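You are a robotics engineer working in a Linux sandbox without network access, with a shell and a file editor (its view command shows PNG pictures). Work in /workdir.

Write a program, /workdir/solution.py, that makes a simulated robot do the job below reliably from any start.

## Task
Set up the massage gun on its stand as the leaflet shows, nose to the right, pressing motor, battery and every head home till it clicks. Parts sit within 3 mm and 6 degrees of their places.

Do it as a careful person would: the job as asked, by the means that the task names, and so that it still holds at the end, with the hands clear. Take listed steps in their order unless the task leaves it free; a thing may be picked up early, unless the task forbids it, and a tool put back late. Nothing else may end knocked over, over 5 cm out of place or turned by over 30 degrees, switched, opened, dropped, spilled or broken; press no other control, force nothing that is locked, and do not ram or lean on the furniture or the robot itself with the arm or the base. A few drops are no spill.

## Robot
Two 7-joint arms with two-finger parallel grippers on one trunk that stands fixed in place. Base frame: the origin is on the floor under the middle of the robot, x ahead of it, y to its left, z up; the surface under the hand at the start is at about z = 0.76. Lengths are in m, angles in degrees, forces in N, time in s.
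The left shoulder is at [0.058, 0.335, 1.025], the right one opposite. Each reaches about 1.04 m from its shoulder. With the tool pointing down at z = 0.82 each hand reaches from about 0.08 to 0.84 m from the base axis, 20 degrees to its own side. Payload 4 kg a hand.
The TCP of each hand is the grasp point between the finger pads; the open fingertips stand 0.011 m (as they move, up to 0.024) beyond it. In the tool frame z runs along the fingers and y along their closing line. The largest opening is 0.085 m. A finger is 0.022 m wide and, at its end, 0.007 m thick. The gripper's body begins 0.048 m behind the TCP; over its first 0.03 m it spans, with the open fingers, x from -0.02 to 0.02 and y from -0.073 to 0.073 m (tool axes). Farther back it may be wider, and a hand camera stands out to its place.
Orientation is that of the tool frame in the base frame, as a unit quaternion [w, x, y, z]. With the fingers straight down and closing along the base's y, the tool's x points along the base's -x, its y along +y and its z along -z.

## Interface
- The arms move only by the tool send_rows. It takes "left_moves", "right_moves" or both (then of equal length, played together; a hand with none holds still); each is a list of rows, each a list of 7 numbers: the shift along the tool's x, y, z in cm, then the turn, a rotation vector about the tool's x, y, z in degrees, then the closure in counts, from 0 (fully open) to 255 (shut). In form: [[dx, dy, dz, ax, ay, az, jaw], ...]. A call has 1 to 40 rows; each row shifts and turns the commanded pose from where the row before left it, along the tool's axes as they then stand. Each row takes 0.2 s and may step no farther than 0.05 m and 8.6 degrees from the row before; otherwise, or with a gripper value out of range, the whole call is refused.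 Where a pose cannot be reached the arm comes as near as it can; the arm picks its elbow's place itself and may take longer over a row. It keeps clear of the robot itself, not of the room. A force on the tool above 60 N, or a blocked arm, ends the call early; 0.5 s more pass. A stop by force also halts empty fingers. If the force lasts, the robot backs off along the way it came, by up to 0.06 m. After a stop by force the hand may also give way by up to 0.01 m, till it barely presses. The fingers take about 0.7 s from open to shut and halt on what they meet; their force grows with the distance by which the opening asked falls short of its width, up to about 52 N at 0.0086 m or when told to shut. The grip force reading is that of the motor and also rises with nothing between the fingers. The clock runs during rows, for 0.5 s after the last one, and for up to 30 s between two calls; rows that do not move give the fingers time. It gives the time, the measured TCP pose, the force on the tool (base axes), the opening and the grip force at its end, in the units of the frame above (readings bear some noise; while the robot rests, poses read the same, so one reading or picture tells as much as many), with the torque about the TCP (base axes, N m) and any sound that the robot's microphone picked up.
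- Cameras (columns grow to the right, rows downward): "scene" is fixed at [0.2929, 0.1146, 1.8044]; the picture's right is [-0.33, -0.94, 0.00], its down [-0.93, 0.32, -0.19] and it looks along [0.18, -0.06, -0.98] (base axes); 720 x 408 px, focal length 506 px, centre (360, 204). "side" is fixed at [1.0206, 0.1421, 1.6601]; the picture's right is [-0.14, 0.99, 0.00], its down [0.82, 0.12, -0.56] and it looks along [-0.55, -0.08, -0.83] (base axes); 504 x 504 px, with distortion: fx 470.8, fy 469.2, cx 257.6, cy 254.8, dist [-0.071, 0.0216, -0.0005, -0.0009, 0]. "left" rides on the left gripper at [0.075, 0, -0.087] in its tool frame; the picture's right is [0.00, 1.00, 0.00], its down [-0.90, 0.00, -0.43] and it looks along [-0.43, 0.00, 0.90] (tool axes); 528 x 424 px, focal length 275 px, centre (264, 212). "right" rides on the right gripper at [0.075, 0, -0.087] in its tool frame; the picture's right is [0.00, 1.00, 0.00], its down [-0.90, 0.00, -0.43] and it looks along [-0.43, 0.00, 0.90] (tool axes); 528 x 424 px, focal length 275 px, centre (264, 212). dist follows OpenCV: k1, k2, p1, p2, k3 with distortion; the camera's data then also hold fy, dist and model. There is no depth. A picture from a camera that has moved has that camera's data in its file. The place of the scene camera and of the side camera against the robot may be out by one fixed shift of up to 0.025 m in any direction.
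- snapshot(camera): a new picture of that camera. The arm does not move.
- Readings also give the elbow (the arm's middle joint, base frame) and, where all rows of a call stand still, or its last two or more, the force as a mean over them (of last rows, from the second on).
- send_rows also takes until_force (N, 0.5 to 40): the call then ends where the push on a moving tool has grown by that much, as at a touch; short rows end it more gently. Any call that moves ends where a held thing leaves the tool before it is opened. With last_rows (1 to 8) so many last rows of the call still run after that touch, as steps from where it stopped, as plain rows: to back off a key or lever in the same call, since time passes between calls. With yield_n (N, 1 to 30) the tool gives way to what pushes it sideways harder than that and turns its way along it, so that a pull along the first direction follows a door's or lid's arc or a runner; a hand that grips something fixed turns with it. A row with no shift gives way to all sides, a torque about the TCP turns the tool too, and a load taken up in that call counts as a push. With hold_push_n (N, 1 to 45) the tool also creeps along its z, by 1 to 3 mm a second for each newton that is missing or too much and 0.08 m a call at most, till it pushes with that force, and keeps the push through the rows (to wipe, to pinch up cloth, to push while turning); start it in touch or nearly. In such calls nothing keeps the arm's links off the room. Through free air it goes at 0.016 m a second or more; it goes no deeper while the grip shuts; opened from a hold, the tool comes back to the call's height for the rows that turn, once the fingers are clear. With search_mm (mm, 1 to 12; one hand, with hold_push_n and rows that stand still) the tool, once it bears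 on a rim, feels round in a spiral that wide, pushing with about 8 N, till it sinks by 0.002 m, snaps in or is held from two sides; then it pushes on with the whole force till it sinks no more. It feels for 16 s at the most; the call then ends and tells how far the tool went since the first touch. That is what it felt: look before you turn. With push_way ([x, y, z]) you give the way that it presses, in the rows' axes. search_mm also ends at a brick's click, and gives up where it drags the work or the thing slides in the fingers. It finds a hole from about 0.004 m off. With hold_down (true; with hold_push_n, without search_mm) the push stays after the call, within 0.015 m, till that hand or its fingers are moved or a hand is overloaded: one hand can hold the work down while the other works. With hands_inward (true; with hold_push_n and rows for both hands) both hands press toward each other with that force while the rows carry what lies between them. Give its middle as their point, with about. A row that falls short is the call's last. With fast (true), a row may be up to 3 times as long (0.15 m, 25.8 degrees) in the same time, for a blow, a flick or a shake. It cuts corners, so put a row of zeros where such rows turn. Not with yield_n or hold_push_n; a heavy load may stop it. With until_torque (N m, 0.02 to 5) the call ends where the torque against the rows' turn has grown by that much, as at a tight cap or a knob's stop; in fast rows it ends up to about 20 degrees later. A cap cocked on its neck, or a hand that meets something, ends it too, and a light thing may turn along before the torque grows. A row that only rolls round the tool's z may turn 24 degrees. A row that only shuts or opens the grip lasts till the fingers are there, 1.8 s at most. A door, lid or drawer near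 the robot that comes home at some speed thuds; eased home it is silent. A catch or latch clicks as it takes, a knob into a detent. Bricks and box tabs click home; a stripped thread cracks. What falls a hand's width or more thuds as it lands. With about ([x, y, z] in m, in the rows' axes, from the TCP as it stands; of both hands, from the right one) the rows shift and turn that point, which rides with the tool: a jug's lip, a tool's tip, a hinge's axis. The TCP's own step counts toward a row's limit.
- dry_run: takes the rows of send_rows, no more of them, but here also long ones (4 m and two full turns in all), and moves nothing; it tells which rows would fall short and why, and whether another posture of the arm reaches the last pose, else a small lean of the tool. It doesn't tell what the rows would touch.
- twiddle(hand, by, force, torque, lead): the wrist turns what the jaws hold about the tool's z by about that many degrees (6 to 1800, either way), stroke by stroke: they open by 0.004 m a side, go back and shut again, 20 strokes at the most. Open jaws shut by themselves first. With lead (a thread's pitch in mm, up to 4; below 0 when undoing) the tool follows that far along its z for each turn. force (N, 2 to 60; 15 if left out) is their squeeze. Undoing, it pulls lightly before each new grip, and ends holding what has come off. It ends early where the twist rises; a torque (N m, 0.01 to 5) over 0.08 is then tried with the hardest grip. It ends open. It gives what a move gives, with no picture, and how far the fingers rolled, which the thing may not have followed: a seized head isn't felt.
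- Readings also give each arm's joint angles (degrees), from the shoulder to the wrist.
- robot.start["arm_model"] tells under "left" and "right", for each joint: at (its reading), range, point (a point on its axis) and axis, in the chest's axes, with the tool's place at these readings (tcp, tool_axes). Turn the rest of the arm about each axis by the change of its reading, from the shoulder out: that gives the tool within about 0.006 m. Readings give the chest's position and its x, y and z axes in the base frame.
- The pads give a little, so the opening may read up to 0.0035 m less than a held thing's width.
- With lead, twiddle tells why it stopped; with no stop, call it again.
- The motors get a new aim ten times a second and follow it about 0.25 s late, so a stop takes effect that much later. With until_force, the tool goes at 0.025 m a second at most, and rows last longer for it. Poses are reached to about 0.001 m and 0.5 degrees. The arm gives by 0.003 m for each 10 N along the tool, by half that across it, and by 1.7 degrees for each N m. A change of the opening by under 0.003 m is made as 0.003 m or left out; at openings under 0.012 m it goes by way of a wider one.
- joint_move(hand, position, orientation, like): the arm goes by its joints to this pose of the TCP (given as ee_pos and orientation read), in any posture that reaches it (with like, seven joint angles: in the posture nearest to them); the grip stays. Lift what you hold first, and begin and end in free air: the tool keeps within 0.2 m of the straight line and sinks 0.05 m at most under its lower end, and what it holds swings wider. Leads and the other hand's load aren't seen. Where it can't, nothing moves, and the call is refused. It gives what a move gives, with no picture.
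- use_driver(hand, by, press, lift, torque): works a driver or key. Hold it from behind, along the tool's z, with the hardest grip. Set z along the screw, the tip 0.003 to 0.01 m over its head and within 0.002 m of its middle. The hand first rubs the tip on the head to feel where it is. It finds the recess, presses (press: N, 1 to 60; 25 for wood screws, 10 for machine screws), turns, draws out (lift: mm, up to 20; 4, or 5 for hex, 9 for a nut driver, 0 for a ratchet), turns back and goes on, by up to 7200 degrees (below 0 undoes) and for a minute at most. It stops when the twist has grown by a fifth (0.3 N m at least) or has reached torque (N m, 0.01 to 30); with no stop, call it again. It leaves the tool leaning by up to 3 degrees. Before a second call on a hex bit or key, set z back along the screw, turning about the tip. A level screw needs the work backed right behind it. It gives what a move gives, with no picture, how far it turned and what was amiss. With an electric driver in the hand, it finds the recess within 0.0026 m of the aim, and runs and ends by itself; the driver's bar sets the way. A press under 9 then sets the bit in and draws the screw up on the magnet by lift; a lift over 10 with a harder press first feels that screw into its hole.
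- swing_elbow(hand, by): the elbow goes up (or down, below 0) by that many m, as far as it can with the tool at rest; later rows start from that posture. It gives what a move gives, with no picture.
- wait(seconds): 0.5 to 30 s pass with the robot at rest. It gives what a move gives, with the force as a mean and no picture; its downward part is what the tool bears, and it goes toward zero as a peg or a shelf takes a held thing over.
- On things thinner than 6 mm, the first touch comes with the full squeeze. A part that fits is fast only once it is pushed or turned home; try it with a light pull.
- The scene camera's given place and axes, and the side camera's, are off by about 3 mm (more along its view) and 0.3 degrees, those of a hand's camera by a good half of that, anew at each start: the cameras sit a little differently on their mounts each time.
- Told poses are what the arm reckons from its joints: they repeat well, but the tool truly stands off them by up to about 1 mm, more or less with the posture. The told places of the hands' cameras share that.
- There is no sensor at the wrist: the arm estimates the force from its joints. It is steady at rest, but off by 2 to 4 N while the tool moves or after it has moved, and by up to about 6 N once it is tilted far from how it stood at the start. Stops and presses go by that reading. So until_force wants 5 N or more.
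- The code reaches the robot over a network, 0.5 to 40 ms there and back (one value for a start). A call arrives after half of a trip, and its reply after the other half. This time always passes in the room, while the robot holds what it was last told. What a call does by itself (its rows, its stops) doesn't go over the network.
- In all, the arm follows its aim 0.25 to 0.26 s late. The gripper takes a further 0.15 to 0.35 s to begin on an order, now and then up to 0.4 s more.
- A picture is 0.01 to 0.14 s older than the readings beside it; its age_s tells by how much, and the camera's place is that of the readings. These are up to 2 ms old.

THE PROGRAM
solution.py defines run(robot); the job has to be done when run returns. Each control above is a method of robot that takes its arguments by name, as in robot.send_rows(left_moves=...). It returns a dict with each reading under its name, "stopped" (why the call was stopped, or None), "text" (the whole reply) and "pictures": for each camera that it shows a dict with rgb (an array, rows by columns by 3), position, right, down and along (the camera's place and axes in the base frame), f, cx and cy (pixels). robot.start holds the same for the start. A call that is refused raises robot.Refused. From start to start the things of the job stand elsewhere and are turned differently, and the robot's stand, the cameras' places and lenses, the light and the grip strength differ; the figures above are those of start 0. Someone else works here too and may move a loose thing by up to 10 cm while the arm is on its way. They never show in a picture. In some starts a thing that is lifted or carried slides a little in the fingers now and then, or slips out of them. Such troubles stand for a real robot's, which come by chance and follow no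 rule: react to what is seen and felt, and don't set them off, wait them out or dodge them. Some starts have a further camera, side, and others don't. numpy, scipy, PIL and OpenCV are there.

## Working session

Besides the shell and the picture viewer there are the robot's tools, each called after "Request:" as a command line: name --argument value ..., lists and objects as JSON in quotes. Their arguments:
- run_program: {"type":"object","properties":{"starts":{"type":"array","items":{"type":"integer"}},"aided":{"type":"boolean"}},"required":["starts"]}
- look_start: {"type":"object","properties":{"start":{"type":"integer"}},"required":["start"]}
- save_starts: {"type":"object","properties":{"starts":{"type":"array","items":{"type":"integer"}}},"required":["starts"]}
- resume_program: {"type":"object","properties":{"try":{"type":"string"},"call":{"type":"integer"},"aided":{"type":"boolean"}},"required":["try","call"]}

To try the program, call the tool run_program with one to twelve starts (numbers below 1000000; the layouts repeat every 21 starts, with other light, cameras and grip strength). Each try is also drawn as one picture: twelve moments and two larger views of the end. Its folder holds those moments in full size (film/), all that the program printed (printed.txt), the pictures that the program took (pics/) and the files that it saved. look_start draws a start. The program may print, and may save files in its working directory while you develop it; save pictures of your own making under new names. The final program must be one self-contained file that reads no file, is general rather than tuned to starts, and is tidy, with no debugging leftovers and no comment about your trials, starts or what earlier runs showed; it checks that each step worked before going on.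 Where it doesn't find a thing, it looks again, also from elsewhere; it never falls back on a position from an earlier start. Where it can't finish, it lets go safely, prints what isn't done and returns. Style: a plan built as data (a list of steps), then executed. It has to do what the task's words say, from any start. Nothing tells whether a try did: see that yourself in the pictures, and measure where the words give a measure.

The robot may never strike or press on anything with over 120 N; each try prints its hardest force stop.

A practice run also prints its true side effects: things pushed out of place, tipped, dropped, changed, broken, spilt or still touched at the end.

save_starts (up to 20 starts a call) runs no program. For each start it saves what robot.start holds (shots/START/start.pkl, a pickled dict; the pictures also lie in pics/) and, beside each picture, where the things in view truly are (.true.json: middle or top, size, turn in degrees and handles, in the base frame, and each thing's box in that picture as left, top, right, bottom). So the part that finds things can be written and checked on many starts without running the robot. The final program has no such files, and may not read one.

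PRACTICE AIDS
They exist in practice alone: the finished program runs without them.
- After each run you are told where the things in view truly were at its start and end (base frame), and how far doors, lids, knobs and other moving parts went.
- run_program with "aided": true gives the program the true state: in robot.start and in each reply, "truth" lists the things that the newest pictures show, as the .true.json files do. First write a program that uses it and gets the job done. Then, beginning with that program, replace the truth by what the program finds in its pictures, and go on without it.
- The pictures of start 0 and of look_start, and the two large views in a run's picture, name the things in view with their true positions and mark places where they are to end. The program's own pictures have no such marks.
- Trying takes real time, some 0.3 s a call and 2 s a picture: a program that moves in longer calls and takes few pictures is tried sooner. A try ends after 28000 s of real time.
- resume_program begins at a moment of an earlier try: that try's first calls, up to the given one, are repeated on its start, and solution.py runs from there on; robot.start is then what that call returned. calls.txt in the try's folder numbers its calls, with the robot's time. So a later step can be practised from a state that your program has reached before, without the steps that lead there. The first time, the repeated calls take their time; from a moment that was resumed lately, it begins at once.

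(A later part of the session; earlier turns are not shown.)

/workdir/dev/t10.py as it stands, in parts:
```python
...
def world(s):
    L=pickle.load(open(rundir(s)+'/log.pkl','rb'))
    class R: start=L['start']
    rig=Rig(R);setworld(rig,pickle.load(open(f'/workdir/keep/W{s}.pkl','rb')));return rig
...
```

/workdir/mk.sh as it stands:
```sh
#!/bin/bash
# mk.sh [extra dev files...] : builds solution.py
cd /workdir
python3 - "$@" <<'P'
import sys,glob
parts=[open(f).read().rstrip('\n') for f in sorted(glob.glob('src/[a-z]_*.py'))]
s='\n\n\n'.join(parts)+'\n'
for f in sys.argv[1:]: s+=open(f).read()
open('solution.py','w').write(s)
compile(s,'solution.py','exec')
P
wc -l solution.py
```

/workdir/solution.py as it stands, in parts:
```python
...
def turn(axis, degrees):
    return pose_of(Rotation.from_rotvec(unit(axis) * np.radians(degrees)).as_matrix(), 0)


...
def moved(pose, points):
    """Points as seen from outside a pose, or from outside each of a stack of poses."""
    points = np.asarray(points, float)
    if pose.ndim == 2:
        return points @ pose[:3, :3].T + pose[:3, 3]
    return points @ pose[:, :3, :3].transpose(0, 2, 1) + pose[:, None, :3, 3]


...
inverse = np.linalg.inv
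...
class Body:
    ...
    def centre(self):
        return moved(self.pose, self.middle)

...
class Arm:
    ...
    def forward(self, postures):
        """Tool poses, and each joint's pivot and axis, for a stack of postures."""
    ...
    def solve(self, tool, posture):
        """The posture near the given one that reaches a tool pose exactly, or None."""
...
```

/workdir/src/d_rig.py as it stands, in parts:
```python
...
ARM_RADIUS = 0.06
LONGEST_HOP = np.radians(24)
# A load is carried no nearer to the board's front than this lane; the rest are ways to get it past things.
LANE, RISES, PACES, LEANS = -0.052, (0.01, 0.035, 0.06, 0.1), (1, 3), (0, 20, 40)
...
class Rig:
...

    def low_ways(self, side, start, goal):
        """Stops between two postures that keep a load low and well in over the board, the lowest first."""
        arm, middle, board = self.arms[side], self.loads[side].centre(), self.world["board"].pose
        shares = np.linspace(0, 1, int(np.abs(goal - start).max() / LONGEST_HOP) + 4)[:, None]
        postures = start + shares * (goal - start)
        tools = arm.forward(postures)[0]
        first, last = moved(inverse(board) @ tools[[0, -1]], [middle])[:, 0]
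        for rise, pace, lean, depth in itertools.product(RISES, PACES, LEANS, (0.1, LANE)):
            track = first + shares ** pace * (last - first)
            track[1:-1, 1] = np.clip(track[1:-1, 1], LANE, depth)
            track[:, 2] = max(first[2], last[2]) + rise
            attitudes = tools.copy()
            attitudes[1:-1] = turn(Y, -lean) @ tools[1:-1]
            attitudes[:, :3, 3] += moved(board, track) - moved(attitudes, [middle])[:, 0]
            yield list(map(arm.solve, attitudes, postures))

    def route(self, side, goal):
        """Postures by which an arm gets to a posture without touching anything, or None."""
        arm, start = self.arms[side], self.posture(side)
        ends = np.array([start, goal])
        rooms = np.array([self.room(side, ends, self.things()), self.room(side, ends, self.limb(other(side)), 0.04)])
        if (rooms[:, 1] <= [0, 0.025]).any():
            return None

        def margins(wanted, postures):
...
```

```bash
cd /workdir; cat src/e_grasp.py; cat dev/t64.py
```

```text
# -------------------------------------------------------- choosing a grasp

BITES = {0.014: 0.0, 0.009: 0.12, 0.005: 0.35, 0.002: 0.7}
OPENINGS = {0.02: 0.0, 0.012: 0.25, 0.007: 0.7}
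RELEASE = 0.005
BACK_OFF, SHORT_RUN_UP = 0.06, 0.035
EASY, HARD = 2.7, 5.0

Style = namedtuple("Style", "grips usable width cost firm")
Move = namedtuple("Move", "cost name side grip width opening run_up lift goal")
Shove = namedtuple("Shove", "cost name side tool offset")
# The tool's poses with the tips of the shut fingers at the origin.
POKES = np.array([frame(direction(azimuth, lean - 90), direction(heading, 0), 0) @ shift(-fingertip(0) * Z)
                  for azimuth, lean in [(0, 0), *itertools.product(range(0, 360, 45), (22, 38))]
                  for heading in range(0, 360, 30)])
POKE_RISES = (-0.003, 0.003, 0.008)


@functools.lru_cache(maxsize=None)
def styles(name):
    """The ways to hold a part. Each has the tool's pose in the part for every turn about its axis."""
    part = [Body(name, part_solids(name), np.eye(4))]
    found = []
    for spot in PARTS[name].holds:
        for tilt, bite in itertools.product(spot.tilts, BITES):
            grip = spot.pose @ turn(Y, 180 + tilt) @ shift((bite - fingertip(spot.width)) * Z)
            grips = np.array([turn(Z, angle) @ grip for angle in spot.spins])
            tested = grips if PARTS[name].symmetry else grips[:1]
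            usable = np.min([hand_clearance(part, tested @ shift(error * MM), spot.width + 2 * MM, MM)
                             for error in (X + Z, Z - X)], axis=0) > 0.3 * MM
            if usable.any():
                cost = spot.cost + BITES[bite] + 0.2 * (min(abs(tilt), 90) / 55) ** 2
                found.append(Style(grips, usable, spot.width, cost, spot.firm))
    return sorted(found, key=lambda style: style.cost)


def backed_off(tools, up, distance=BACK_OFF):
    """Tool poses drawn back between the fingers' own way and `up`, with no sideways shift."""
    closing = tools[..., :3, 1]
    way = up - closing * np.sum(up * closing, -1, keepdims=True) - tools[..., :3, 2]
    backed = tools.copy()
    backed[..., :3, 3] += distance * unit(way)
    return backed


def is_seated(part, bodies):
    """Whether a part reaches into a hole or over a peg, so that it only comes off along its axis."""
    return clearance(bodies, moved(part.pose, [0, 0, 0.002])[None], 0.005) < -0.005


def lift_for(part, bodies):
    """The shift that frees a part."""
    if is_seated(part, bodies):
        return BACK_OFF * part.pose[:3, 2]
    ways = np.array([Z] + [direction(azimuth, 65) for azimuth in range(0, 360, 45)])
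    shares = np.array([0.012, 0.025, 0.04, 0.06])
    points = moved(part.pose, part.corners) + (ways[:, None] * shares[:, None])[:, :, None]
    room = np.minimum(clearance(bodies, points), 0.2 * shares).sum(1)
    return BACK_OFF * ways[np.argmax(room + 0.001 * ways[:, 2])]


def tightness(room, least):
    return np.where(room < least, np.inf, 1.5 * np.maximum(0, 1 - room / 0.008) ** 2)


class Planner:
    """Finds the hand and the grasp by which a part gets from where it is to a goal."""

    def __init__(self, rig, part, without=(), besides=()):
        self.rig, self.part = rig, part
        self.bodies = rig.things((part.name, *without)) + list(besides)
        self.lift = lift_for(part, self.bodies)
        self.picks = {}

    def strains(self, *tool_stacks):
        """For each side: postures for the first poses, and the worst strain over all the nearby ones."""
        found = {}
        for side, arm in self.rig.arms.items():
            postures, strain = arm.postures(np.concatenate(tool_stacks))
            count = len(tool_stacks[0])
            found[side] = postures[:count], 0.5 * strain.reshape(len(tool_stacks), count, -1).max(0)
        return found

    def room(self, room, checks):
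        """Brings each grip's room down to the least around the hand at (poses, opening) pairs."""
        room = np.array(room, float)
        for tools, width in checks:
            live = room > 0
            if live.any():
                room[live] = np.minimum(room[live], hand_clearance(self.bodies, tools[live], width, 0.01))
        return room

    def first_sieve(self, tools, width):
        """Full room for the poses that the fingers fit into and that don't point up, none for the others."""
        fits = tools[:, 2, 2] < 0.2
        if fits.any():
            fits[fits] = clearance(self.bodies, moved(tools[fits], hand_model(round(width / MM))[1][::4]), MM) > 0
        return np.where(fits, 0.01, 0)

    def pick(self, index):
        """For one style: the openings and run-ups to come with, and each side's postures and costs."""
        if index not in self.picks:
            style = styles(self.part.name)[index]
            tools = self.part.pose @ style.grips
            above, lifted = backed_off(tools, Z), shift(self.lift) @ tools
            openings = np.minimum(style.width + np.array(list(OPENINGS)), WIDEST)
            shut = self.room(self.first_sieve(tools, style.width) * style.usable,
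                             [(shift(share * self.lift) @ tools, style.width) for share in (0, 0.3, 0.6)])
            shut[self.room(0.01 * (shut > 0), [(lifted, style.width)]) < 0.004] = 0
            cramped = self.room(0.01 * (shut > 0), [(above, openings[0])]) < 0.004
            near = self.room(0.01 * (shut > 0) * cramped, [(backed_off(tools, Z, SHORT_RUN_UP), openings[1])])
            shut[cramped & (near < 0.004)] = 0
            costs = np.array([cost + 0.8 * cramped + tightness(self.room(shut, [
                (backed_off(tools, Z, back), opening) for back in (0, 0.012, 0.03)]), 0.0008)
                for opening, cost in zip(openings, OPENINGS.values())])
            strains = self.strains(tools, above, lifted) if np.isfinite(costs).any() else {}
            self.picks[index] = (openings[costs.argmin(0)], np.where(cramped, SHORT_RUN_UP, BACK_OFF)), {
                side: (postures, strain + costs.min(0)[:, None] + 0.3 * self.rig.effort(side, postures))
                for side, (postures, strain) in strains.items() if np.isfinite(strain + costs.min(0)[:, None]).any()}
        return self.picks[index]

    def put(self, grips, width, goal, up, slack=0.0):
        """For each side, the postures and costs of setting the part down at the goal with some grips."""
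        tools, width = shift(slack * up) @ goal @ grips, width - slack
        hover, away = shift(BACK_OFF * up) @ tools, backed_off(tools, up)
        loose = min(width + RELEASE, WIDEST)
        room = self.room(self.first_sieve(tools, width),
                         [(backed_off(tools, up, back), loose) for back in (0, 0.012, 0.03)]
                         + [(shift(rise * up) @ tools, width) for rise in (0.012, 0.03)])
        room[self.room(0.01 * (room > 0), [(hover, width), (away, loose)]) < 0.005] = 0
        strains = self.strains(hover, tools, away) if room.max() > 0 else {}
        return {side: (postures, strain + tightness(room, 0.0003)[:, None])
                for side, (postures, strain) in strains.items()}

    def best(self, goal, up, sides=SIDES, avoid=(), firm=True):
        """The cheapest move to the goal, or to a pose that looks the same; None if there is none."""
        symmetry = PARTS[self.part.name].symmetry
        best = None
        for index, style in enumerate(styles(self.part.name)):
            if best and style.cost + 0.5 > best.cost:
                break
            (openings, run_ups), picks = self.pick(index)
            able = [side for side in sides if side in picks and (style.firm or not firm)]
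            puts = self.put(style.grips, style.width, goal, up) if able else {}
            if not puts:
                continue
            count = len(style.grips)
            apart = (np.arange(count)[:, None] - np.arange(count)) * 360 / count
            mismatch = np.where(apart % symmetry == 0, 0, np.inf) if symmetry else np.zeros_like(apart)
            tools = self.part.pose @ style.grips
            for tried in avoid:
                mismatch[np.abs(tools - tried)[:, :3, :3].max((1, 2)) < 0.1] += 0.7
            for side in able:
                (start, start_cost), (end, end_cost) = (
                    (postures[np.arange(count), costs.argmin(1)], costs.min(1))
                    for postures, costs in (picks[side], puts[side]))
                costs = (style.cost + start_cost[:, None] + end_cost + mismatch
                         + 0.8 * self.rig.effort(side, end, start[:, None]))
                i, j = np.unravel_index(costs.argmin(), costs.shape)
                if costs[i, j] < (best.cost if best else np.inf):
                    best = Move(costs[i, j], self.part.name, side, style.grips[i], style.width, openings[i],
                                run_ups[i], self.lift, goal @ style.grips[j] @ inverse(style.grips[i]))
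        return best

    def setting(self, side, goal, up):
        """The handiest tool pose that sets the held part down at the goal or one alike; None if there is none."""
        grip = inverse(self.rig.loads[side].pose)
        grips = np.array([turn(Z, angle) @ grip for angle in range(0, 360, PARTS[self.part.name].symmetry or 15)])
        puts = self.put(grips, self.rig.width(side), goal, up, slack=1.5 * MM)
        if not puts:
            return None
        postures, costs = puts[side]
        costs = (costs + 0.5 * self.rig.effort(side, postures)).min(1)
        return goal @ grips[costs.argmin()] if np.isfinite(costs.min()) else None

    def pick_cost(self):
        """What the easiest grasp costs, wherever the part is to go."""
        least = np.inf
        for index, style in enumerate(styles(self.part.name)):
            if style.cost < least:
                least = min([least, *(style.cost + costs.min() for _, costs in self.pick(index)[1].values())])
        return least

    def poke(self, offset):
        """The handiest way for shut fingers to push the part by an offset; None if there is none."""
        spots = moved(self.part.pose, np.array([PARTS[self.part.name].patch, (0, 0, 22)]) * MM)
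        aims = [(spot + rise * Z, cost + 30 * rise) for spot, cost in zip(spots, (0, 1)) for rise in POKE_RISES]
        tools = np.concatenate([shift(aim) @ POKES for aim, _ in aims])
        extras = np.concatenate([cost + 0.4 * (POKES[:, 2, 2] > -0.9) for _, cost in aims])
        meets = touches = hand_clearance([self.part], tools, 0, MM) < -0.004
        for _ in range(16):
            tools[touches, :3, 3] -= 0.004 * unit(offset)
            touches = np.minimum(*(hand_clearance([self.part], backed_off(tools, Z, back), 0, 0.003)
                                   for back in (0, 0.015))) < 0.002
        room = self.room(0.01 * (meets & ~touches), [(shift(share * offset) @ backed_off(tools, Z, back), 0)
                                                     for share in (0, 0.5, 1) for back in (0, 0.02, BACK_OFF)])
        strains = self.strains(tools, backed_off(tools, Z), shift(offset) @ tools) if room.max() > 0 else {}
        costs = {side: (strain + 0.3 * self.rig.effort(side, postures)).min(1) + tightness(room, 0.001) + extras
                 for side, (postures, strain) in strains.items()}
        return cheapest(Shove(cost.min(), self.part.name, side, tools[cost.argmin()], offset)
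                        for side, cost in costs.items() if np.isfinite(cost.min()))

    def shove(self, misses):
        """A push that makes a part much easier to take, or any push if it can't be taken at all; else None."""
        board, present = self.rig.world["board"], self.pick_cost() + 0.6 * misses
        if present < 2.2 or self.part.pose[2, 2] > 0.9:
            return None
        points = moved(self.part.pose, self.part.corners) + 0.003 * Z
        walls = [holders(board) if body is board else body for body in self.bodies[1:]]
        offsets = [length * direction(azimuth, 0) for azimuth in range(0, 360, 20) for length in (0.02, 0.035, 0.06)]
        least = min(0, clearance(self.bodies, points[None])[0]) - MM
        offsets = [offset for offset in offsets if moved(inverse(board.pose), self.part.centre() + offset)[1] > -0.12
                   and clearance(self.bodies, points + np.linspace(0.2, 1, 5)[:, None, None] * offset).min() > least]
        offsets.sort(key=lambda way: 0.15 * np.linalg.norm(way) - clearance(walls, (points + way)[None], 0.025)[0])
        shoves = []
        for poke in itertools.islice(filter(None, map(self.poke, offsets)), 6):
            after = min(Planner(self.rig, self.part.at(shift(poke.offset) @ self.part.pose)).pick_cost(), 2 * HARD)
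            shoves += [poke._replace(cost=after + 0.4 * poke.cost)] if after < present - 1 else []
        return cheapest(shoves)

    def rests(self, makeshift=False):
        """Poses in which the part can be left in the open, the handiest first; makeshift ones needn't last."""
        name, board = self.part.name, self.rig.world["board"]
        floors = [body for body in self.bodies if body.name in ("board", "stand")]
        rim = np.array([0.04 * direction(azimuth, 0) for azimuth in range(0, 360, 45)])
        spots = []
        for u, v in itertools.product(range(-220, 500, 20), range(-60, 81, 20)):
            spot = ground(moved(board.pose, [u * MM, v * MM, 0.1]), floors)
            room = clearance(self.bodies[1:], spot + np.array([rim + 0.02 * Z, rim + 0.12 * Z]), 0.06)
            level = all(abs(ground(spot + offset + 0.1 * Z, floors)[2] - spot[2]) < MM for offset in rim)
            if level and spot[2] < board.pose[2, 3] + 0.02 and room.min() > 0:
                spots.append((np.linalg.norm(spot - self.part.centre()) - 6 * room.sum(), *spot))
        chosen = []
        for _, *spot in sorted(spots):
            if all(np.linalg.norm(np.subtract(spot, earlier)) > 0.1 for earlier in chosen):
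                chosen.append(spot)
        upright = [np.eye(4)] if name in WELLS and self.part.pose[2, 2] > 0.9 else []
        attitudes = upright + [turn(Z, heading + 90) @ PARTS[name].rests[0] for heading in (180, 225, 135, 270, 90)]
        if makeshift:
            attitudes = [turn(Z, angle) @ attitude for angle in (0, 45, -45, 90, -90)
                         for attitude in (pose_of(self.part.pose[:3, :3], 0), np.eye(4))]
        for spot, attitude in itertools.product(chosen[:3], attitudes):
            foot = [*moved(attitude, self.part.middle)[:2], moved(attitude, self.part.corners)[:, 2].min()]
            yield shift(np.subtract(spot, foot)) @ attitude

    def detour(self, sides, avoid):
        """The cheapest move to a rest in the open from which the part gets to its place."""
        best, feasible = None, 0
        for rest in self.rests() if np.isfinite(self.pick_cost()) else []:
            first = self.best(rest, Z, SIDES, avoid, firm=False)
            if first is None or best and first.cost > best.cost:
                continue
            place = place_of(self.part.name, self.rig.world)
            second = Planner(self.rig, self.part.at(rest)).best(place, place[:3, 2], sides) if sides else first
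            feasible += second is not None
            cost = first.cost + (second.cost if second else 10)
            if best is None or cost < best.cost:
                best = first._replace(cost=cost)
            if feasible == 3 or second and second.cost < 1.2:
                break
        return best


def cheapest(moves):
    return min((move for move in moves if move), key=lambda move: move.cost, default=None)


def next_move(rig, name, sides, loose, avoid):
    """What to move next to get a part to its place, and whether that move takes it there.

    It is the part itself, if need be after a shove or by way of a rest in the open, or a loose one that is in the way.
    """
    part, place = rig.world[name], place_of(name, rig.world)

    def options(planner):
        direct = planner.best(place, place[:3, 2], sides, avoid)
        return direct, planner.detour(sides, avoid) if direct is None or direct.cost > EASY else None

    planner = Planner(rig, part)
    direct, detour = options(planner)
    move = cheapest([direct, detour and detour._replace(cost=detour.cost + 0.3)])
    if move is None or move.cost > HARD:
        for blocker in (rig.world[other_name] for other_name in loose if other_name != name):
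            if np.linalg.norm(blocker.centre() - part.centre()) < 0.13:
                freed = cheapest(options(Planner(rig, part, [blocker.name])))
                aside = freed and Planner(rig, blocker).detour((), avoid)
                move = cheapest([move, aside and aside._replace(cost=aside.cost + freed.cost)])
    if move is None or move.cost > EASY and move.name == name:
        move = planner.shove(len(avoid)) or move
    return move, move is not None and move is direct
exec(open('/workdir/dev/off.py').read())
def carries(r):
    rig,V,L=load(r,True)
    for a,b in zip(V,V[1:]):
        if a.tag.startswith('grasp') and b.tag.startswith('insert') and b.side in b.l['loads'] and a.side==b.side:
            at_view(rig,b,L);side=b.side;goal=rig.posture(side);ld=rig.loads[side]
            start=shift(0.06*Z)@a.l['world'][ld.name]@inverse(ld.pose)
            p=rig.arms[side].solve(start,np.radians(a.l['now'][side+'_joint angles']))
            if p is None: continue
            n=dict(rig.now);o=other(side)
            for k in ('_joint angles','_ee_pos','_orientation'): n[o+k]=b.l['now'][o+k]
            x,y,z,w=Rotation.from_matrix(start[:3,:3]).as_quat()
            n.update({side+'_joint angles':np.degrees(p),side+'_ee_pos':start[:3,3],side+'_orientation':[w,x,y,z]});rig.now=n
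            yield rig,side,goal
def path_of(rig,side,stops):
    P=np.vstack([np.linspace(a,b,int(np.abs(b-a).max()/0.03)+3) for a,b in zip(stops,stops[1:])])
    ld=rig.loads[side];c=moved(rig.arms[side].forward(P)[0]@ld.pose,[ld.middle])[:,0]
    return moved(inverse(rig.world['board'].pose),c)
if __name__=='__main__':
  for d in sorted(glob.glob('/workdir/runs/030_*'))[:int(sys.argv[1])]:
    out=[]
    for rig,side,goal in carries(d):
        t=time.process_time();stops=rig.route(side,goal);t=time.process_time()-t
        if stops is None: out.append(rig.loads[side].name+':none');continue
        c=path_of(rig,side,stops)*1000
        out.append(f"{rig.loads[side].name[:4]}:v{c[:,1].min():.0f} h{c[:,2].max():.0f} n{sum(int(np.abs(b-a).max()/LONGEST_HOP)+1 for a,b in zip(stops,stops[1:]))} {t:.0f}s")
    print(d.split('start')[-1],' | '.join(out),flush=True)
```

```bash
cd /workdir; cat src/f_eyes.py src/f_fitting.py
```

```text
# ------------------------------------------------- keeping track of things

WIDE = (0.04, 0.025, 0.016)
LEVEL = leeway((15, 15, 0.3), (0.05, 0.05, 10))
# Each large thing's pieces, those that it is searched by, the height of its foot in mm and its likely headings.
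SCENERY = {
    "stand": (stand_solids(), range(1, 12, 2), BOARD_HEIGHT, range(0, 360, 5)),
    "board": (board_solids(), [0], 0, range(-180, 0, 3)),
    "box": (box_solids(), [0, 1], 0, range(-90, 90, 6)),
    "leaflet": (leaflet_solids(), [0], 0, range(-150, -30, 4)),
}
EASIEST_FIRST = ("flat", "bullet", "fork", "wedge", "thumb", "motor", "cushion", "handle", "battery", "ball")
# Where the left camera looks from, and at what, to see the whole table; the right one mirrors it.
OVERVIEWS = np.array([[(0.62, 0.1, 1.24), (0.66, 0.12, 0.78)], [(0.38, 0.2, 1.25), (0.68, 0.18, 0.78)],
                      [(0.6, 0.5, 1.22), (0.72, 0.25, 0.78)]])
UNSEEN = Body("unseen", [block((400, 740), (-900, 900), (0, 170)), block((740, 1300), (-900, 900), (0, 280))],
              shift(TABLE_Z * Z))
SIGHT_LINES = np.array([direction(a, e) for a in range(0, 360, 30) for e in (20, 35, 50, 65)] + [direction(0, 88)])
LITTER = Body("litter", [block((400, 1300), (-900, 900), (0, 45))], shift(TABLE_Z * Z))
HOST_GIVE = {"handle": leeway((0.6, 0.6, 0.3), (0.3, 0.3, 0.01)), "motor": leeway((1.5, 1.5, 0.5), (0.6, 0.6, 5))}
# How a part may slip between the pads, in the tool's axes: a little, and by the steps that are tried besides.
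PINCHED, PINCHED_BALL = leeway((3, 0.5, 3), (2, 6, 2)), leeway((3, 0.5, 3), 6)
SMALL_SLIPS = ([turn(Y, way * angle) for angle in (10, 20, 32) for way in (1, -1)]
               + [shift(way * 0.007 * axis) for axis in (X, Z) for way in (1, -1)])
LARGE_SLIPS = [shift([x * MM, 0, z * MM]) @ turn(Y, angle) for x in range(-24, 25, 12) for z in range(-12, 25, 12)
               for angle in (0, 22, -22, 45, -45, 70, -70)]
# Slips that a part's shape lends itself to, in its own axes: the ball rolls, the handle slides along.
OWN_SLIPS = {"ball": [shift(0.053 * Z) @ turn(direction(azimuth, 0), angle) @ shift(-0.053 * Z)
                      for angle, spacing in ((14, 60), (30, 30), (48, 30)) for azimuth in range(0, 360, spacing)],
             "handle": [shift(z * MM * Z) for z in range(-45, 16, 4)]}


def apart(a, b):
    return np.linalg.norm(a.centre() - b.centre())


def play(part, pads):
    """The leeway of a part that is pinched between pads at a pose."""
    axes = part.pose[:3, :3].T @ pads[:3, :3]
    lever = np.cross(np.eye(3), moved(inverse(pads), part.centre())).T
    pinched = PINCHED_BALL if part.name == "ball" else PINCHED
    give = np.block([[axes, axes @ lever], [np.zeros((3, 3)), axes]]) @ pinched
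    return np.diag([1, 1, 1, 1, 1, 0.1 if part.name == "thumb" else 1]) @ give


class Eyes:
    """Keeps what the rig knows of the things up to date."""

    def __init__(self, rig):
        self.rig, self.world = rig, rig.world
        self.seated = []
        self.last_seen = {}

    def others(self, *names):
        return [body for name, body in self.world.items() if name not in names and body.solids[0].paint]

    def loose(self):
        return [name for name in PARTS if name in self.world and name not in self.seated]

    def update(self, body):
        """Takes a thing's new pose; what is seated on it goes along."""
        before, self.world[body.name] = self.world.get(body.name), body
        for rider in (self.world[name] for name in self.seated if SOCKETS[name][0] == body.name):
            self.update(rider.at(body.pose @ inverse(before.pose) @ rider.pose))

    def forget(self, part):
        self.last_seen[part.name] = ground(part.centre(), self.others(part.name)) + 0.02 * Z
        self.world.pop(part.name, None)

    def close_view(self, points, sides, distance, hiding, earlier=(), lowest=30, across=0 * Z, **options):
        """A picture of some points from where the bodies hide least of them, unlike the earlier views."""
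        target = (points.min(0) + points.max(0)) / 2
        eyes, costs = [], []
        for line in SIGHT_LINES[SIGHT_LINES[:, 2] > np.sin(np.radians(lowest))]:
            eye = target + distance * line
            lengths = np.linalg.norm(points - eye, axis=1)
            hidden = np.mean(first_hits(hiding, eye, unit(points - eye))[0] < lengths - 0.002)
            alike = sum(2 * max(0, 1 - angle_between(line, view.eye - target) / 60) for view in earlier)
            for stretch in (1, 1.3, 1.7):
                eyes.append(target + distance * stretch * line)
                costs.append(4 * hidden + alike + 2.5 * (line @ across) ** 2 + stretch - 1)
        return self.rig.look(sides, target, eyes, costs, **options)

    def close_views(self, body, count, sides=SIDES, distance=0.19, lowest=30):
        points, hiding = moved(body.pose, body.corners[::len(body.corners) // 40 + 1]), self.others(body.name)
        views = []
        for _ in range(count):
            views.append(self.close_view(points, sides, distance, hiding, views, lowest, keep_clear=[LITTER]))
        return views

    def overviews(self, scatter):
        """Pictures of the whole table, taken from well above whatever may stand on it."""
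        views = []
        for side, mirror in zip(SIDES, ([1, 1, 1], [1, -1, 1])):
            for eye, target in OVERVIEWS * mirror:
                offsets = self.rig.random.normal(0, scatter, 3) + np.r_[[0 * Z], 0.05 * np.eye(3), -0.05 * np.eye(3)]
                views.append(self.rig.look([side], target, eye + offsets, np.sign(np.arange(len(offsets))), [UNSEEN]))
        return views

    def find_large(self, name, views):
        """The best fit of a piece of the scenery; the stand is looked for with all that is seated on it."""
        solids, marks, foot, headings = SCENERY[name]
        known = [self.world[earlier] for earlier in itertools.takewhile(name.__ne__, SCENERY) if earlier in self.world]
        load = [Solid(moved(inverse(self.world[name].pose) @ self.world[rider].pose, solid.points) / MM, solid.paint)
                for rider in self.seated if name == "stand" for solid in part_solids(rider)]
        loaded = Body(name, solids + load)
        guesses = search(views, loaded, [solids[i] for i in marks], TABLE_Z + foot * MM, headings, known)
        found = best_fit([(guess, LEVEL) for guess in guesses], views, known, (WIDE, FINE[:4]))
        return found and found._replace(body=Body(name, solids, found.body.pose))

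    def find_part(self, name, views, near=None):
        found = locate(self.world.get(name) or Body(name, part_solids(name)), views, self.others(name), near)
        if found and found.quality > 0:
            self.world[name] = found.body

    def survey(self):
        """Finds everything on the table, and learns from the stand's rings how the cameras sit."""
        views = []
        if not self.world:
            self.world["unseen"] = UNSEEN
        for scatter in (0, 0.03, 0.05):
            views += self.overviews(scatter)
            stand = self.find_large("stand", views)
            if stand and stand.quality > LIKELY:
                break
        else:
            raise Trouble("the stand is nowhere to be seen")
        self.world.pop("unseen", None)
        self.update(stand.body)
        if not self.seated:
            balance(views, stand.body)
        for name in list(SCENERY)[1:]:
            found = self.find_large(name, views)
            if found:
                self.world[name] = found.body
        self.world.update({heap.name: heap for heap in heaps(views, self.world["board"])})
        self.verify(views, self.seated)
        held = [load.name for load in self.rig.loads.values()]
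        for name in EASIEST_FIRST:
            if name not in self.seated + held:
                self.find_part(name, views)
        for side in SIDES:
            views += self.close_views(self.world["stand"], 2, [side], 0.25)
        self.update(fit([(self.world["stand"], LEVEL)], views, self.others("stand"), FINE, calibrate=True)[0].body)
        self.update(fit([(self.world["board"], LEVEL)], views, self.others("board"), FINE)[0].body)

    def verify(self, views, names):
        """Measures seated parts; one that even a closer look doesn't bear out is lost, with what it carries."""
        for name in list(names):
            part = self.world[name]
            give = leeway(2, (2, 2, 10 if PARTS[name].symmetry else 0.01))
            found = fit([(part, give)], views, self.others(name), FINE)[0]
            if found.quality < FAIR:
                found = fit([(part, give)], self.close_views(part, 2), self.others(name), FINE)[0]
            if found.quality < 0 or SOCKETS[name][0] not in ["stand", *self.seated]:
                self.seated.remove(name)
                self.forget(part)
            else:
                self.update(found.body)

    def look_over(self):
        """Measures the stand and all that is seated on it."""
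        views = self.close_views(self.world["stand"], 3, distance=0.3)
        self.update(fit([(self.world["stand"], STEADY)], views, self.others("stand"), FINE)[0].body)
        self.verify(views, self.seated)

    def look_down_on(self, name):
        """Measures one seated part from where its heading shows best."""
        views = self.close_views(self.world[name], 3, lowest=60)
        self.update(fit([(self.world["stand"], STEADY)], views, self.others("stand"), FINE)[0].body)
        self.verify(views, [name])

    def search_near(self, name):
        if name in self.last_seen:
            area = Body(name, [block((-80, 80), (-80, 80), (0, 20))], shift(self.last_seen[name]))
            self.find_part(name, self.close_views(area, 3, distance=0.34), self.last_seen[name])

    def search_everywhere(self, name):
        self.find_part(name, self.overviews(0.03))

    def inspect(self, name):
        """Measures a loose part from close by, searching ever more widely if it isn't where it was."""
        for find, enough in ((None, LIKELY), (self.search_near, LIKELY / 2), (self.search_everywhere, LIKELY / 2)):
            if find:
                find(name)
            for _ in range(2):
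                guess = self.world.get(name)
                if guess is None:
                    break
                views = self.close_views(guess, 2)
                found = locate(guess, views, self.others(name), guess.centre())
                if found is None or found.quality < enough:
                    self.forget(guess)
                    break
                self.world[name] = found.body
                if apart(found.body, guess) < 0.03:
                    self.check_neighbours(found.body, views)
                    return views
        raise Trouble(f"the {name} is nowhere to be seen")

    def check_neighbours(self, part, views):
        for neighbour in [self.world[name] for name in self.loose() if name != part.name]:
            if apart(neighbour, part) < 0.12:
                found = locate(neighbour, views, self.others(neighbour.name), neighbour.centre())
                if found and found.quality > FAIR:
                    self.update(found.body)

    def follow_stand(self, guess):
        """Measures the stand and the board after the stand was pushed to about some pose."""
        self.update(self.world["stand"].at(guess))
        views = self.close_views(self.world["stand"], 3, distance=0.27)
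        guesses = [(self.world["stand"].at(guess @ turn(Z, angle)), LEVEL) for angle in (0, 10, -10)]
        found = best_fit(guesses, views, self.others("stand"), (WIDE[1:], FINE))
        if found.quality < FAIR:
            return self.survey()
        self.update(found.body)
        self.update(fit([(self.world["board"], LEVEL)], views, self.others("board"), FINE)[0].body)

    def find_held(self, side, views):
        """How a part sits in the fingers, out of which it may have slid a little or far."""
        part, pads = self.rig.load(side), self.rig.pads(side)
        host = self.world[SOCKETS[part.name][0]]

        def judge(found):
            """What a guess hides of the host counts against it."""
            hiding = self.others(host.name) + [found.body]
            return found._replace(evidence=found.evidence + sum(
                find_edges(host, view, hiding, 2 * MM).evidence.sum() for view in views))

        def slipped(slips):
            return [pads @ slip @ inverse(pads) @ part.pose for slip in slips]

        def tried(poses, rounds, scale):
            guesses = [(part.at(pose), scale * play(part.at(pose), pads)) for pose in poses]
            return best_fit(guesses, views, self.others(), rounds, judge)

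        best = tried([part.pose], [FINE[1:-1]], 1)
        small = slipped(SMALL_SLIPS) + [part.pose @ slip for slip in OWN_SLIPS.get(part.name, [])]
        for poses, rounds, scale in ((small, [FINE[1:-1]], 1), (slipped(LARGE_SLIPS), (COARSE, FINE), 2)):
            found = tried(poses, rounds, scale)
            if found.evidence > best.evidence + 8:
                best = found
            if best.quality > FAIR:
                break
        return best.body

    def measure(self, side, views, part):
        """Fits a held part together with what takes it; gives the fits of both."""
        host, give = SOCKETS[part.name][0], play(part, self.rig.pads(side)) / 2
        for names in dict.fromkeys([("stand",), tuple(dict.fromkeys(["stand", host]))]):
            guesses = [(self.world[name], HOST_GIVE.get(name, STEADY)) for name in names]
            held, *hosts = fit([(part, give), *guesses], views, self.others(*names), FINE[1:])
            for found in hosts:
                self.update(found.body)
        return held, hosts[-1]
# ------------------------------------------------------- fitting by touch

TOUCH_FORCE, SETTING_FORCE, LEANING_FORCE, HEAVING_FORCES = 9, 15, 27, (38, 50)
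ARM_GIVE = 0.0012
PECKS = np.array([0 * Z] + [0.0017 * direction(azimuth, 0) for azimuth in (0, 180, 60, 240, 120, 300)]
                 + [0.0034 * direction(azimuth, 0) for azimuth in range(20, 380, 40)])
# How far a pushing hand may stray unheeded, and how far it is led back in one step (m and rad).
UNHEEDED, AMENDS = np.repeat([0.0005, 0.008], 3), np.repeat([0.002, 0.012], 3)


class Fitting:
    """A held part on its way into its socket; home is the tool's pose at the end of that way."""

    def __init__(self, rig, side, home):
        self.rig, self.side, self.home = rig, side, home
        self.name, self.clicks = rig.loads[side].name, rig.clicks
        self.up, self.depth = place_of(self.name, rig.world)[:3, 2], SOCKETS[self.name][1] * MM
        self.braces = {}

    def brace(self, hand, motion):
        """Takes note of a hand that holds the work and has moved it a little."""
        self.braces[hand] = self.rig.tool(hand)
        self.home, self.up = motion @ self.home, motion[:3, :3] @ self.up

    def above(self, height, aside=0):
        return shift(height * self.up + aside) @ self.home

    def rise(self, hand, pose):
        return (self.rig.tool(hand)[:3, 3] - pose[:3, 3]) @ self.up

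    def gap(self):
        """How far the part still has to go."""
        return self.rise(self.side, self.home) - sum(self.rise(*brace) for brace in self.braces.items())

    def is_in(self):
        return self.gap() < self.depth - 0.004

    def stands(self):
        """Whether the part is in so far that it can be let go of."""
        return self.is_in() if self.name == "handle" else self.gap() < self.depth / 2

    def is_home(self):
        return abs(self.gap()) < 0.003 if self.name == "handle" else self.rig.clicks > self.clicks

    def force(self):
        return max(np.linalg.norm(self.rig.force(hand)) for hand in (self.side, *self.braces))

    def enter(self):
        """Lowers the part into its socket, trying round about if it meets the rim; tells whether it is in."""
        rig = self.rig
        for aside in PECKS @ frame(self.up, X + Y, 0)[:3, :3].T:
            if self.is_in():
                break
            rig.aims.update({hand: rig.tool(hand) for hand in self.braces})
            goals = {self.side: self.above(self.depth + 0.005, aside), **self.braces}
            rig.follow({hand: between(rig.aims[hand], goal, (1 / 3, 2 / 3, 1)) for hand, goal in goals.items()})
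            rig.slide(self.side, self.above(-TOUCH_FORCE * ARM_GIVE, aside), 0.002, until_force=TOUCH_FORCE)
        return self.is_in()

    def lean(self, tracks, force):
        """Builds up a push step by step; tells whether the part still bears it squarely, short of home.

        The arms give, and not only along the push: each hand is led back to its track, and a brace pushes back.
        """
        rig = self.rig
        for _ in range(20):
            tracks[self.side] = shift(self.rise(self.side, tracks[self.side]) * self.up) @ tracks[self.side]
            errors = {hand: np.r_[track[:3, 3] - rig.tool(hand)[:3, 3], twist_of(track @ inverse(rig.tool(hand)))[3:]]
                      for hand, track in tracks.items()}
            if self.is_home() or self.gap() < -0.008 or max(np.linalg.norm(e[:3]) for e in errors.values()) > 0.007:
                return False
            if self.force() > force or self.rise(self.side, rig.aims[self.side]) > 0.024:
                return self.stands()
            paths = {}
            for hand, error in errors.items():
                amends = twist(np.clip(error - np.clip(error, -UNHEEDED, UNHEEDED), -AMENDS, AMENDS))
                aim, step = rig.aims[hand], 0.003 * self.up * (1 if hand in self.braces else -1)
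                paths[hand] = [pose_of(amends[:3, :3] @ aim[:3, :3], aim[:3, 3] + amends[:3, 3] + step)]
            if not rig.follow(paths):
                break
        return False

    def heave(self, force):
        """Raises the push to a force in one go, since an arm that dwells on a hard push counts as blocked."""
        rig, present = self.rig, max(self.force(), 15)
        shares = 1 + np.arange(1, 17) * 3 / present
        rig.follow({hand: between(rig.tool(hand), rig.aims[hand], shares) for hand in (self.side, *self.braces)},
                   until_force=max(force - present, 5))

    def press(self):
        """Pushes the part ever harder till it clicks or, if it has no click, till it bottoms."""
        tracks = {self.side: self.rig.tool(self.side), **self.braces}
        if self.name == "handle":
            self.lean(tracks, SETTING_FORCE)
        else:
            for force in HEAVING_FORCES:
                if not self.lean(tracks, LEANING_FORCE):
                    break
                self.heave(force)
        self.rig.relax(*tracks)
```

```bash
cd /workdir; python3 - <<'P'
import re
s=open('src/d_rig.py').read()
a=s.index('    def low_ways(self');b=s.index('    def route(self')
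s=s[:a]+'''    def low_ways(self, side, start, goal):
        """Stops between two postures that keep a load low and well in over the board, the lowest first."""
        arm, middle, board = self.arms[side], self.loads[side].centre(), self.world["board"].pose
        first, last = moved(inverse(board) @ arm.forward(np.array([start, goal]))[0], [middle])[:, 0]
        count = int(max(np.abs(goal - start).max() / LONGEST_HOP, abs(last - first)[0] / LONGEST_STRIDE)) + 2
        shares = np.linspace(0, 1, count)[:, None]
        postures = start + shares * (goal - start)
        tools = arm.forward(postures)[0]
        for rise, pace, lean, depth in itertools.product(RISES, PACES, LEANS, (0.1, LANE)):
            track = first + shares ** pace * (last - first)
            track[:, 1] = np.clip(track[:, 1], LANE, depth)
            track[:, 2] = max(first[2], last[2]) + rise
            attitudes = turn(Y, -lean) @ tools
            attitudes[:, :3, 3] += moved(board, track) - moved(attitudes, [middle])[:, 0]
            stops = [start]
            for tool, step in zip(attitudes, np.diff(postures, axis=0, prepend=[start])):
                if stops[-1] is not None:
                    stops.append(arm.solve(tool, stops[-1] + step))
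            if stops[-1] is not None and np.abs(np.diff([*stops, goal], axis=0)).max() < LONGEST_LEG:
                yield stops[1:]

'''+s[b:]
s=s.replace('LONGEST_HOP = np.radians(24)\n','LONGEST_HOP, LONGEST_LEG, LONGEST_STRIDE = np.radians(24), np.radians(63), 0.08\n')
open('src/d_rig.py','w').write(s)
P
./mk.sh; cat dev/off.py | head -50; OMP_NUM_THREADS=1 timeout 560 python3 dev/t64.py 12; cp keep/clean_038.py solution.py
```

```text
2427 solution.py
# offline helpers: loads the modules, logs and draws overlays
import sys,pickle,glob,time;sys.path[:0]=['/workdir','/workdir/dev']
for _f in sorted(glob.glob('/workdir/src/[a-z]_*.py')): exec(compile(open(_f).read(),_f,'exec'))
np.set_printoptions(precision=2,suppress=True,linewidth=200)
TN={'battery':'spare battery','handle':'gun handle','motor':'gun motor','stand':'gun stand','board':'drying board','box':'A-marked box','leaflet':'massage gun leaflet',**{n:n+' head' for n in list(HEADS)+['ball']}}
def solids_of(n): return SCENERY[n][0] if n in SCENERY else part_solids(n)
def rundir(r):
    return r if '/' in str(r) else sorted(glob.glob(f'/workdir/runs/010_start{r}'))[-1] if isinstance(r,int) else '/workdir/runs/'+r
def load(r,calibrated=False):
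    d=rundir(r);L=pickle.load(open(d+'/log.pkl','rb'))
    class R: start=L['start']
    rig=Rig(R);V=[]
    if calibrated:
        for h,(m,g) in L['worlds'][-1]['lenses'].items(): rig.lenses[h].mount,rig.lenses[h].gains=m,g
    files=sorted((f for f in glob.glob(d+'/pics/*.png') or glob.glob(d.replace('/runs/','/keep/')+'/pics/*.png') if not f.split('/')[-1].startswith('000')),key=lambda f:int(f.split('/')[-1].split('_')[0]))
    files=files if len(files)==len(L['log']) else [None]*len(L['log'])
    for l,f in zip(L['log'],files):
        if l['side']=='scene': continue
        rig.now=l['now'];pic=dict(l['pic'],rgb=cv2.imread(f)[:,:,::-1] if f else np.zeros((424,528,3),np.uint8))
        v=View(pic,rig.lenses[l['side']],rig.in_sight(l['side']));v.tag=l['tag'];v.side=l['side'];v.l=l;V.append(v)
    rig.now=L['start']
    return rig,V,L
def setworld(rig,w):
    rig.world.clear()
    for n,p in w['world'].items():
        if n.startswith('heap'):
            if 'heaps' in w: rig.world[n]=Body(n,[Solid(w['heaps'][n]*1000)],p)
        elif n in TN: rig.world[n]=Body(n,solids_of(n),p)
def err(b,T):
    t=T.get(TN.get(b.name))
    if t is None: return ''
    c=moved(b.pose,[0.003,0,0.033]) if b.name=='motor' else b.centre()
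    return f"err{(c-t['centre'])*1000} tilt{angle_between(b.pose[:3,2],Z):.1f}/{t['tilt']}"
def draw(view,bodies,others=(),centre=None,half=70,zoom=4,reach=0.002,gam=0.7):
    c=view.project(bodies[0].centre() if centre is None else centre).round().astype(int)
    M=np.array([[zoom,0,(half-c[0])*zoom],[0,zoom,(half-c[1])*zoom]],float)
    im=cv2.warpAffine((view.rgb[:,:,::-1]**gam*255).astype(np.uint8),M,(int(2*half*zoom),)*2,flags=cv2.INTER_CUBIC)
    for b in bodies:
        e=find_edges(b,view,[o for o in list(others)+list(bodies) if o is not b],reach)
        px=view.project(e.points)
        for p,n,o,w in zip(px,e.normals,e.offsets,e.weights):
            cv2.circle(im,tuple((M@[*p,1]).round().astype(int).tolist()),1,(255,0,255),-1)
            if w>0.15: cv2.circle(im,tuple((M@[*(p+n*o),1]).round().astype(int).tolist()),1,(0,255,0),-1)
    return im
def sheet(ims,cols,name='a'):
    ims=list(ims)+[np.zeros_like(ims[0])]*(-len(ims)%cols)
    cv2.imwrite(f'/workdir/v/{name}.png',np.vstack([np.hstack(ims[i:i+cols]) for i in range(0,len(ims),cols)]))
def yaw(P): return np.degrees(np.arctan2(P[1,0],P[0,0]))
class Kin:
    """kinematic stand-in: joint_move only"""
1301 batt:v8 h133 n9 0s | hand:v-70 h152 n6 0s | moto:v-78 h236 n6 0s | ball:v-53 h206 n8 0s | fork:v-63 h135 n9 0s | wedg:v-59 h182 n6 1s | thum:v-85 h376 n8 1s | cush:v-59 h181 n9 1s | bull:v-59 h186 n7 1s | flat:v-99 h432 n10 1s
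1724 batt:v-19 h155 n8 0s | hand:v-78 h177 n5 0s | moto:v-78 h236 n7 0s | ball:v-53 h232 n8 1s | fork:v-108 h283 n8 1s | wedg:v-75 h222 n8 1s | thum:v-108 h322 n7 1s | cush:v-132 h282 n5 2s | bull:v-100 h285 n4 2s | flat:v-92 h277 n4 1s
2143 batt:v12 h127 n9 0s | hand:v-52 h152 n9 0s | moto:v-78 h237 n6 0s | ball:v-53 h232 n8 1s | fork:v-134 h137 n7 0s | wedg:v-58 h158 n6 1s | thum:v-81 h232 n14 1s | cush:v-59 h180 n10 1s | bull:v-58 h162 n7 0s | flat:v-58 h221 n10 1s
3069 batt:v-60 h130 n9 0s | hand:v-101 h152 n6 0s | moto:v-78 h236 n6 0s | ball:v-53 h207 n8 0s | fork:v-125 h184 n8 1s | wedg:v-60 h157 n6 1s | thum:v-74 h230 n14 1s | cush:v-60 h180 n8 1s | bull:v-59 h186 n13 1s | flat:v-60 h179 n11 1s
4214 batt:v8 h157 n9 0s | hand:v-91 h152 n5 0s | moto:v-78 h225 n1 0s | ball:v-53 h207 n9 0s | fork:v-61 h136 n11 0s | wedg:v-59 h158 n6 1s | thum:v-84 h384 n8 1s | cush:v-58 h181 n9 1s | bull:v-59 h161 n9 1s | flat:v-59 h176 n8 1s
430 batt:v7 h126 n7 0s | hand:v-98 h153 n6 0s | moto:v-78 h236 n5 0s | ball:v-9 h194 n12 0s | fork:v-131 h139 n11 0s | wedg:v-52 h158 n6 0s | thum:v-58 h157 n13 0s | cush:v-62 h182 n8 1s | bull:v-53 h163 n11 1s | flat:v-52 h160 n16 0s
431 batt:v8 h152 n12 0s | hand:v-80 h153 n6 0s | moto:v-80 h235 n6 0s | ball:v-53 h206 n8 0s | fork:v-82 h134 n9 0s | wedg:v-59 h157 n6 0s | thum:v-90 h193 n14 1s | cush:v-61 h181 n8 1s | bull:v-57 h160 n7 0s | flat:v-55 h177 n8 1s
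5013 batt:v10 h126 n4 0s | hand:v-86 h154 n6 0s | moto:v-78 h236 n5 0s | ball:v-52 h207 n9 0s | fork:v-80 h133 n7 0s | wedg:v-58 h156 n6 1s | thum:v-59 h183 n9 1s | cush:v-59 h180 n8 1s | bull:v-59 h225 n9 1s | flat:v-58 h176 n8 1s
6120 batt:v11 h126 n7 0s | hand:v-102 h177 n7 0s | moto:v-78 h237 n5 0s | ball:v-84 h426 n9 1s | fork:v-59 h137 n11 2s | wedg:v-59 h161 n6 0s | thum:v-58 h184 n9 0s | cush:v-59 h181 n8 1s | bull:v-59 h160 n7 0s | flat:v-99 h308 n9 1s
7346 batt:v-55 h127 n7 0s | hand:v-52 h153 n7 0s | moto:v-79 h236 n5 0s | ball:v-52 h208 n9 0s | fork:v-78 h167 n13 0s | wedg:v-58 h160 n6 1s | thum:v-82 h235 n15 1s | cush:v-60 h181 n8 1s | bull:v-59 h186 n9 1s | flat:v-59 h176 n8 1s
871 batt:v7 h150 n7 0s | hand:v-98 h178 n7 0s | moto:v-78 h236 n5 0s | ball:v6 h185 n12 0s | fork:v-130 h185 n16 1s | wedg:v-53 h157 n6 0s | thum:v-59 h156 n13 0s | cush:v-65 h181 n8 1s | flat:v-52 h181 n11 1s | bull:v-56 h167 n15 1s
872 batt:v7 h150 n11 0s | hand:v-79 h152 n6 0s | moto:v-78 h236 n6 0s | ball:v-54 h207 n7 0s | fork:v-80 h134 n9 0s | wedg:v-59 h156 n6 0s | thum:v-88 h192 n14 1s | cush:v-62 h180 n8 1s | bull:v-54 h185 n7 1s | flat:v-52 h177 n8 1s
```

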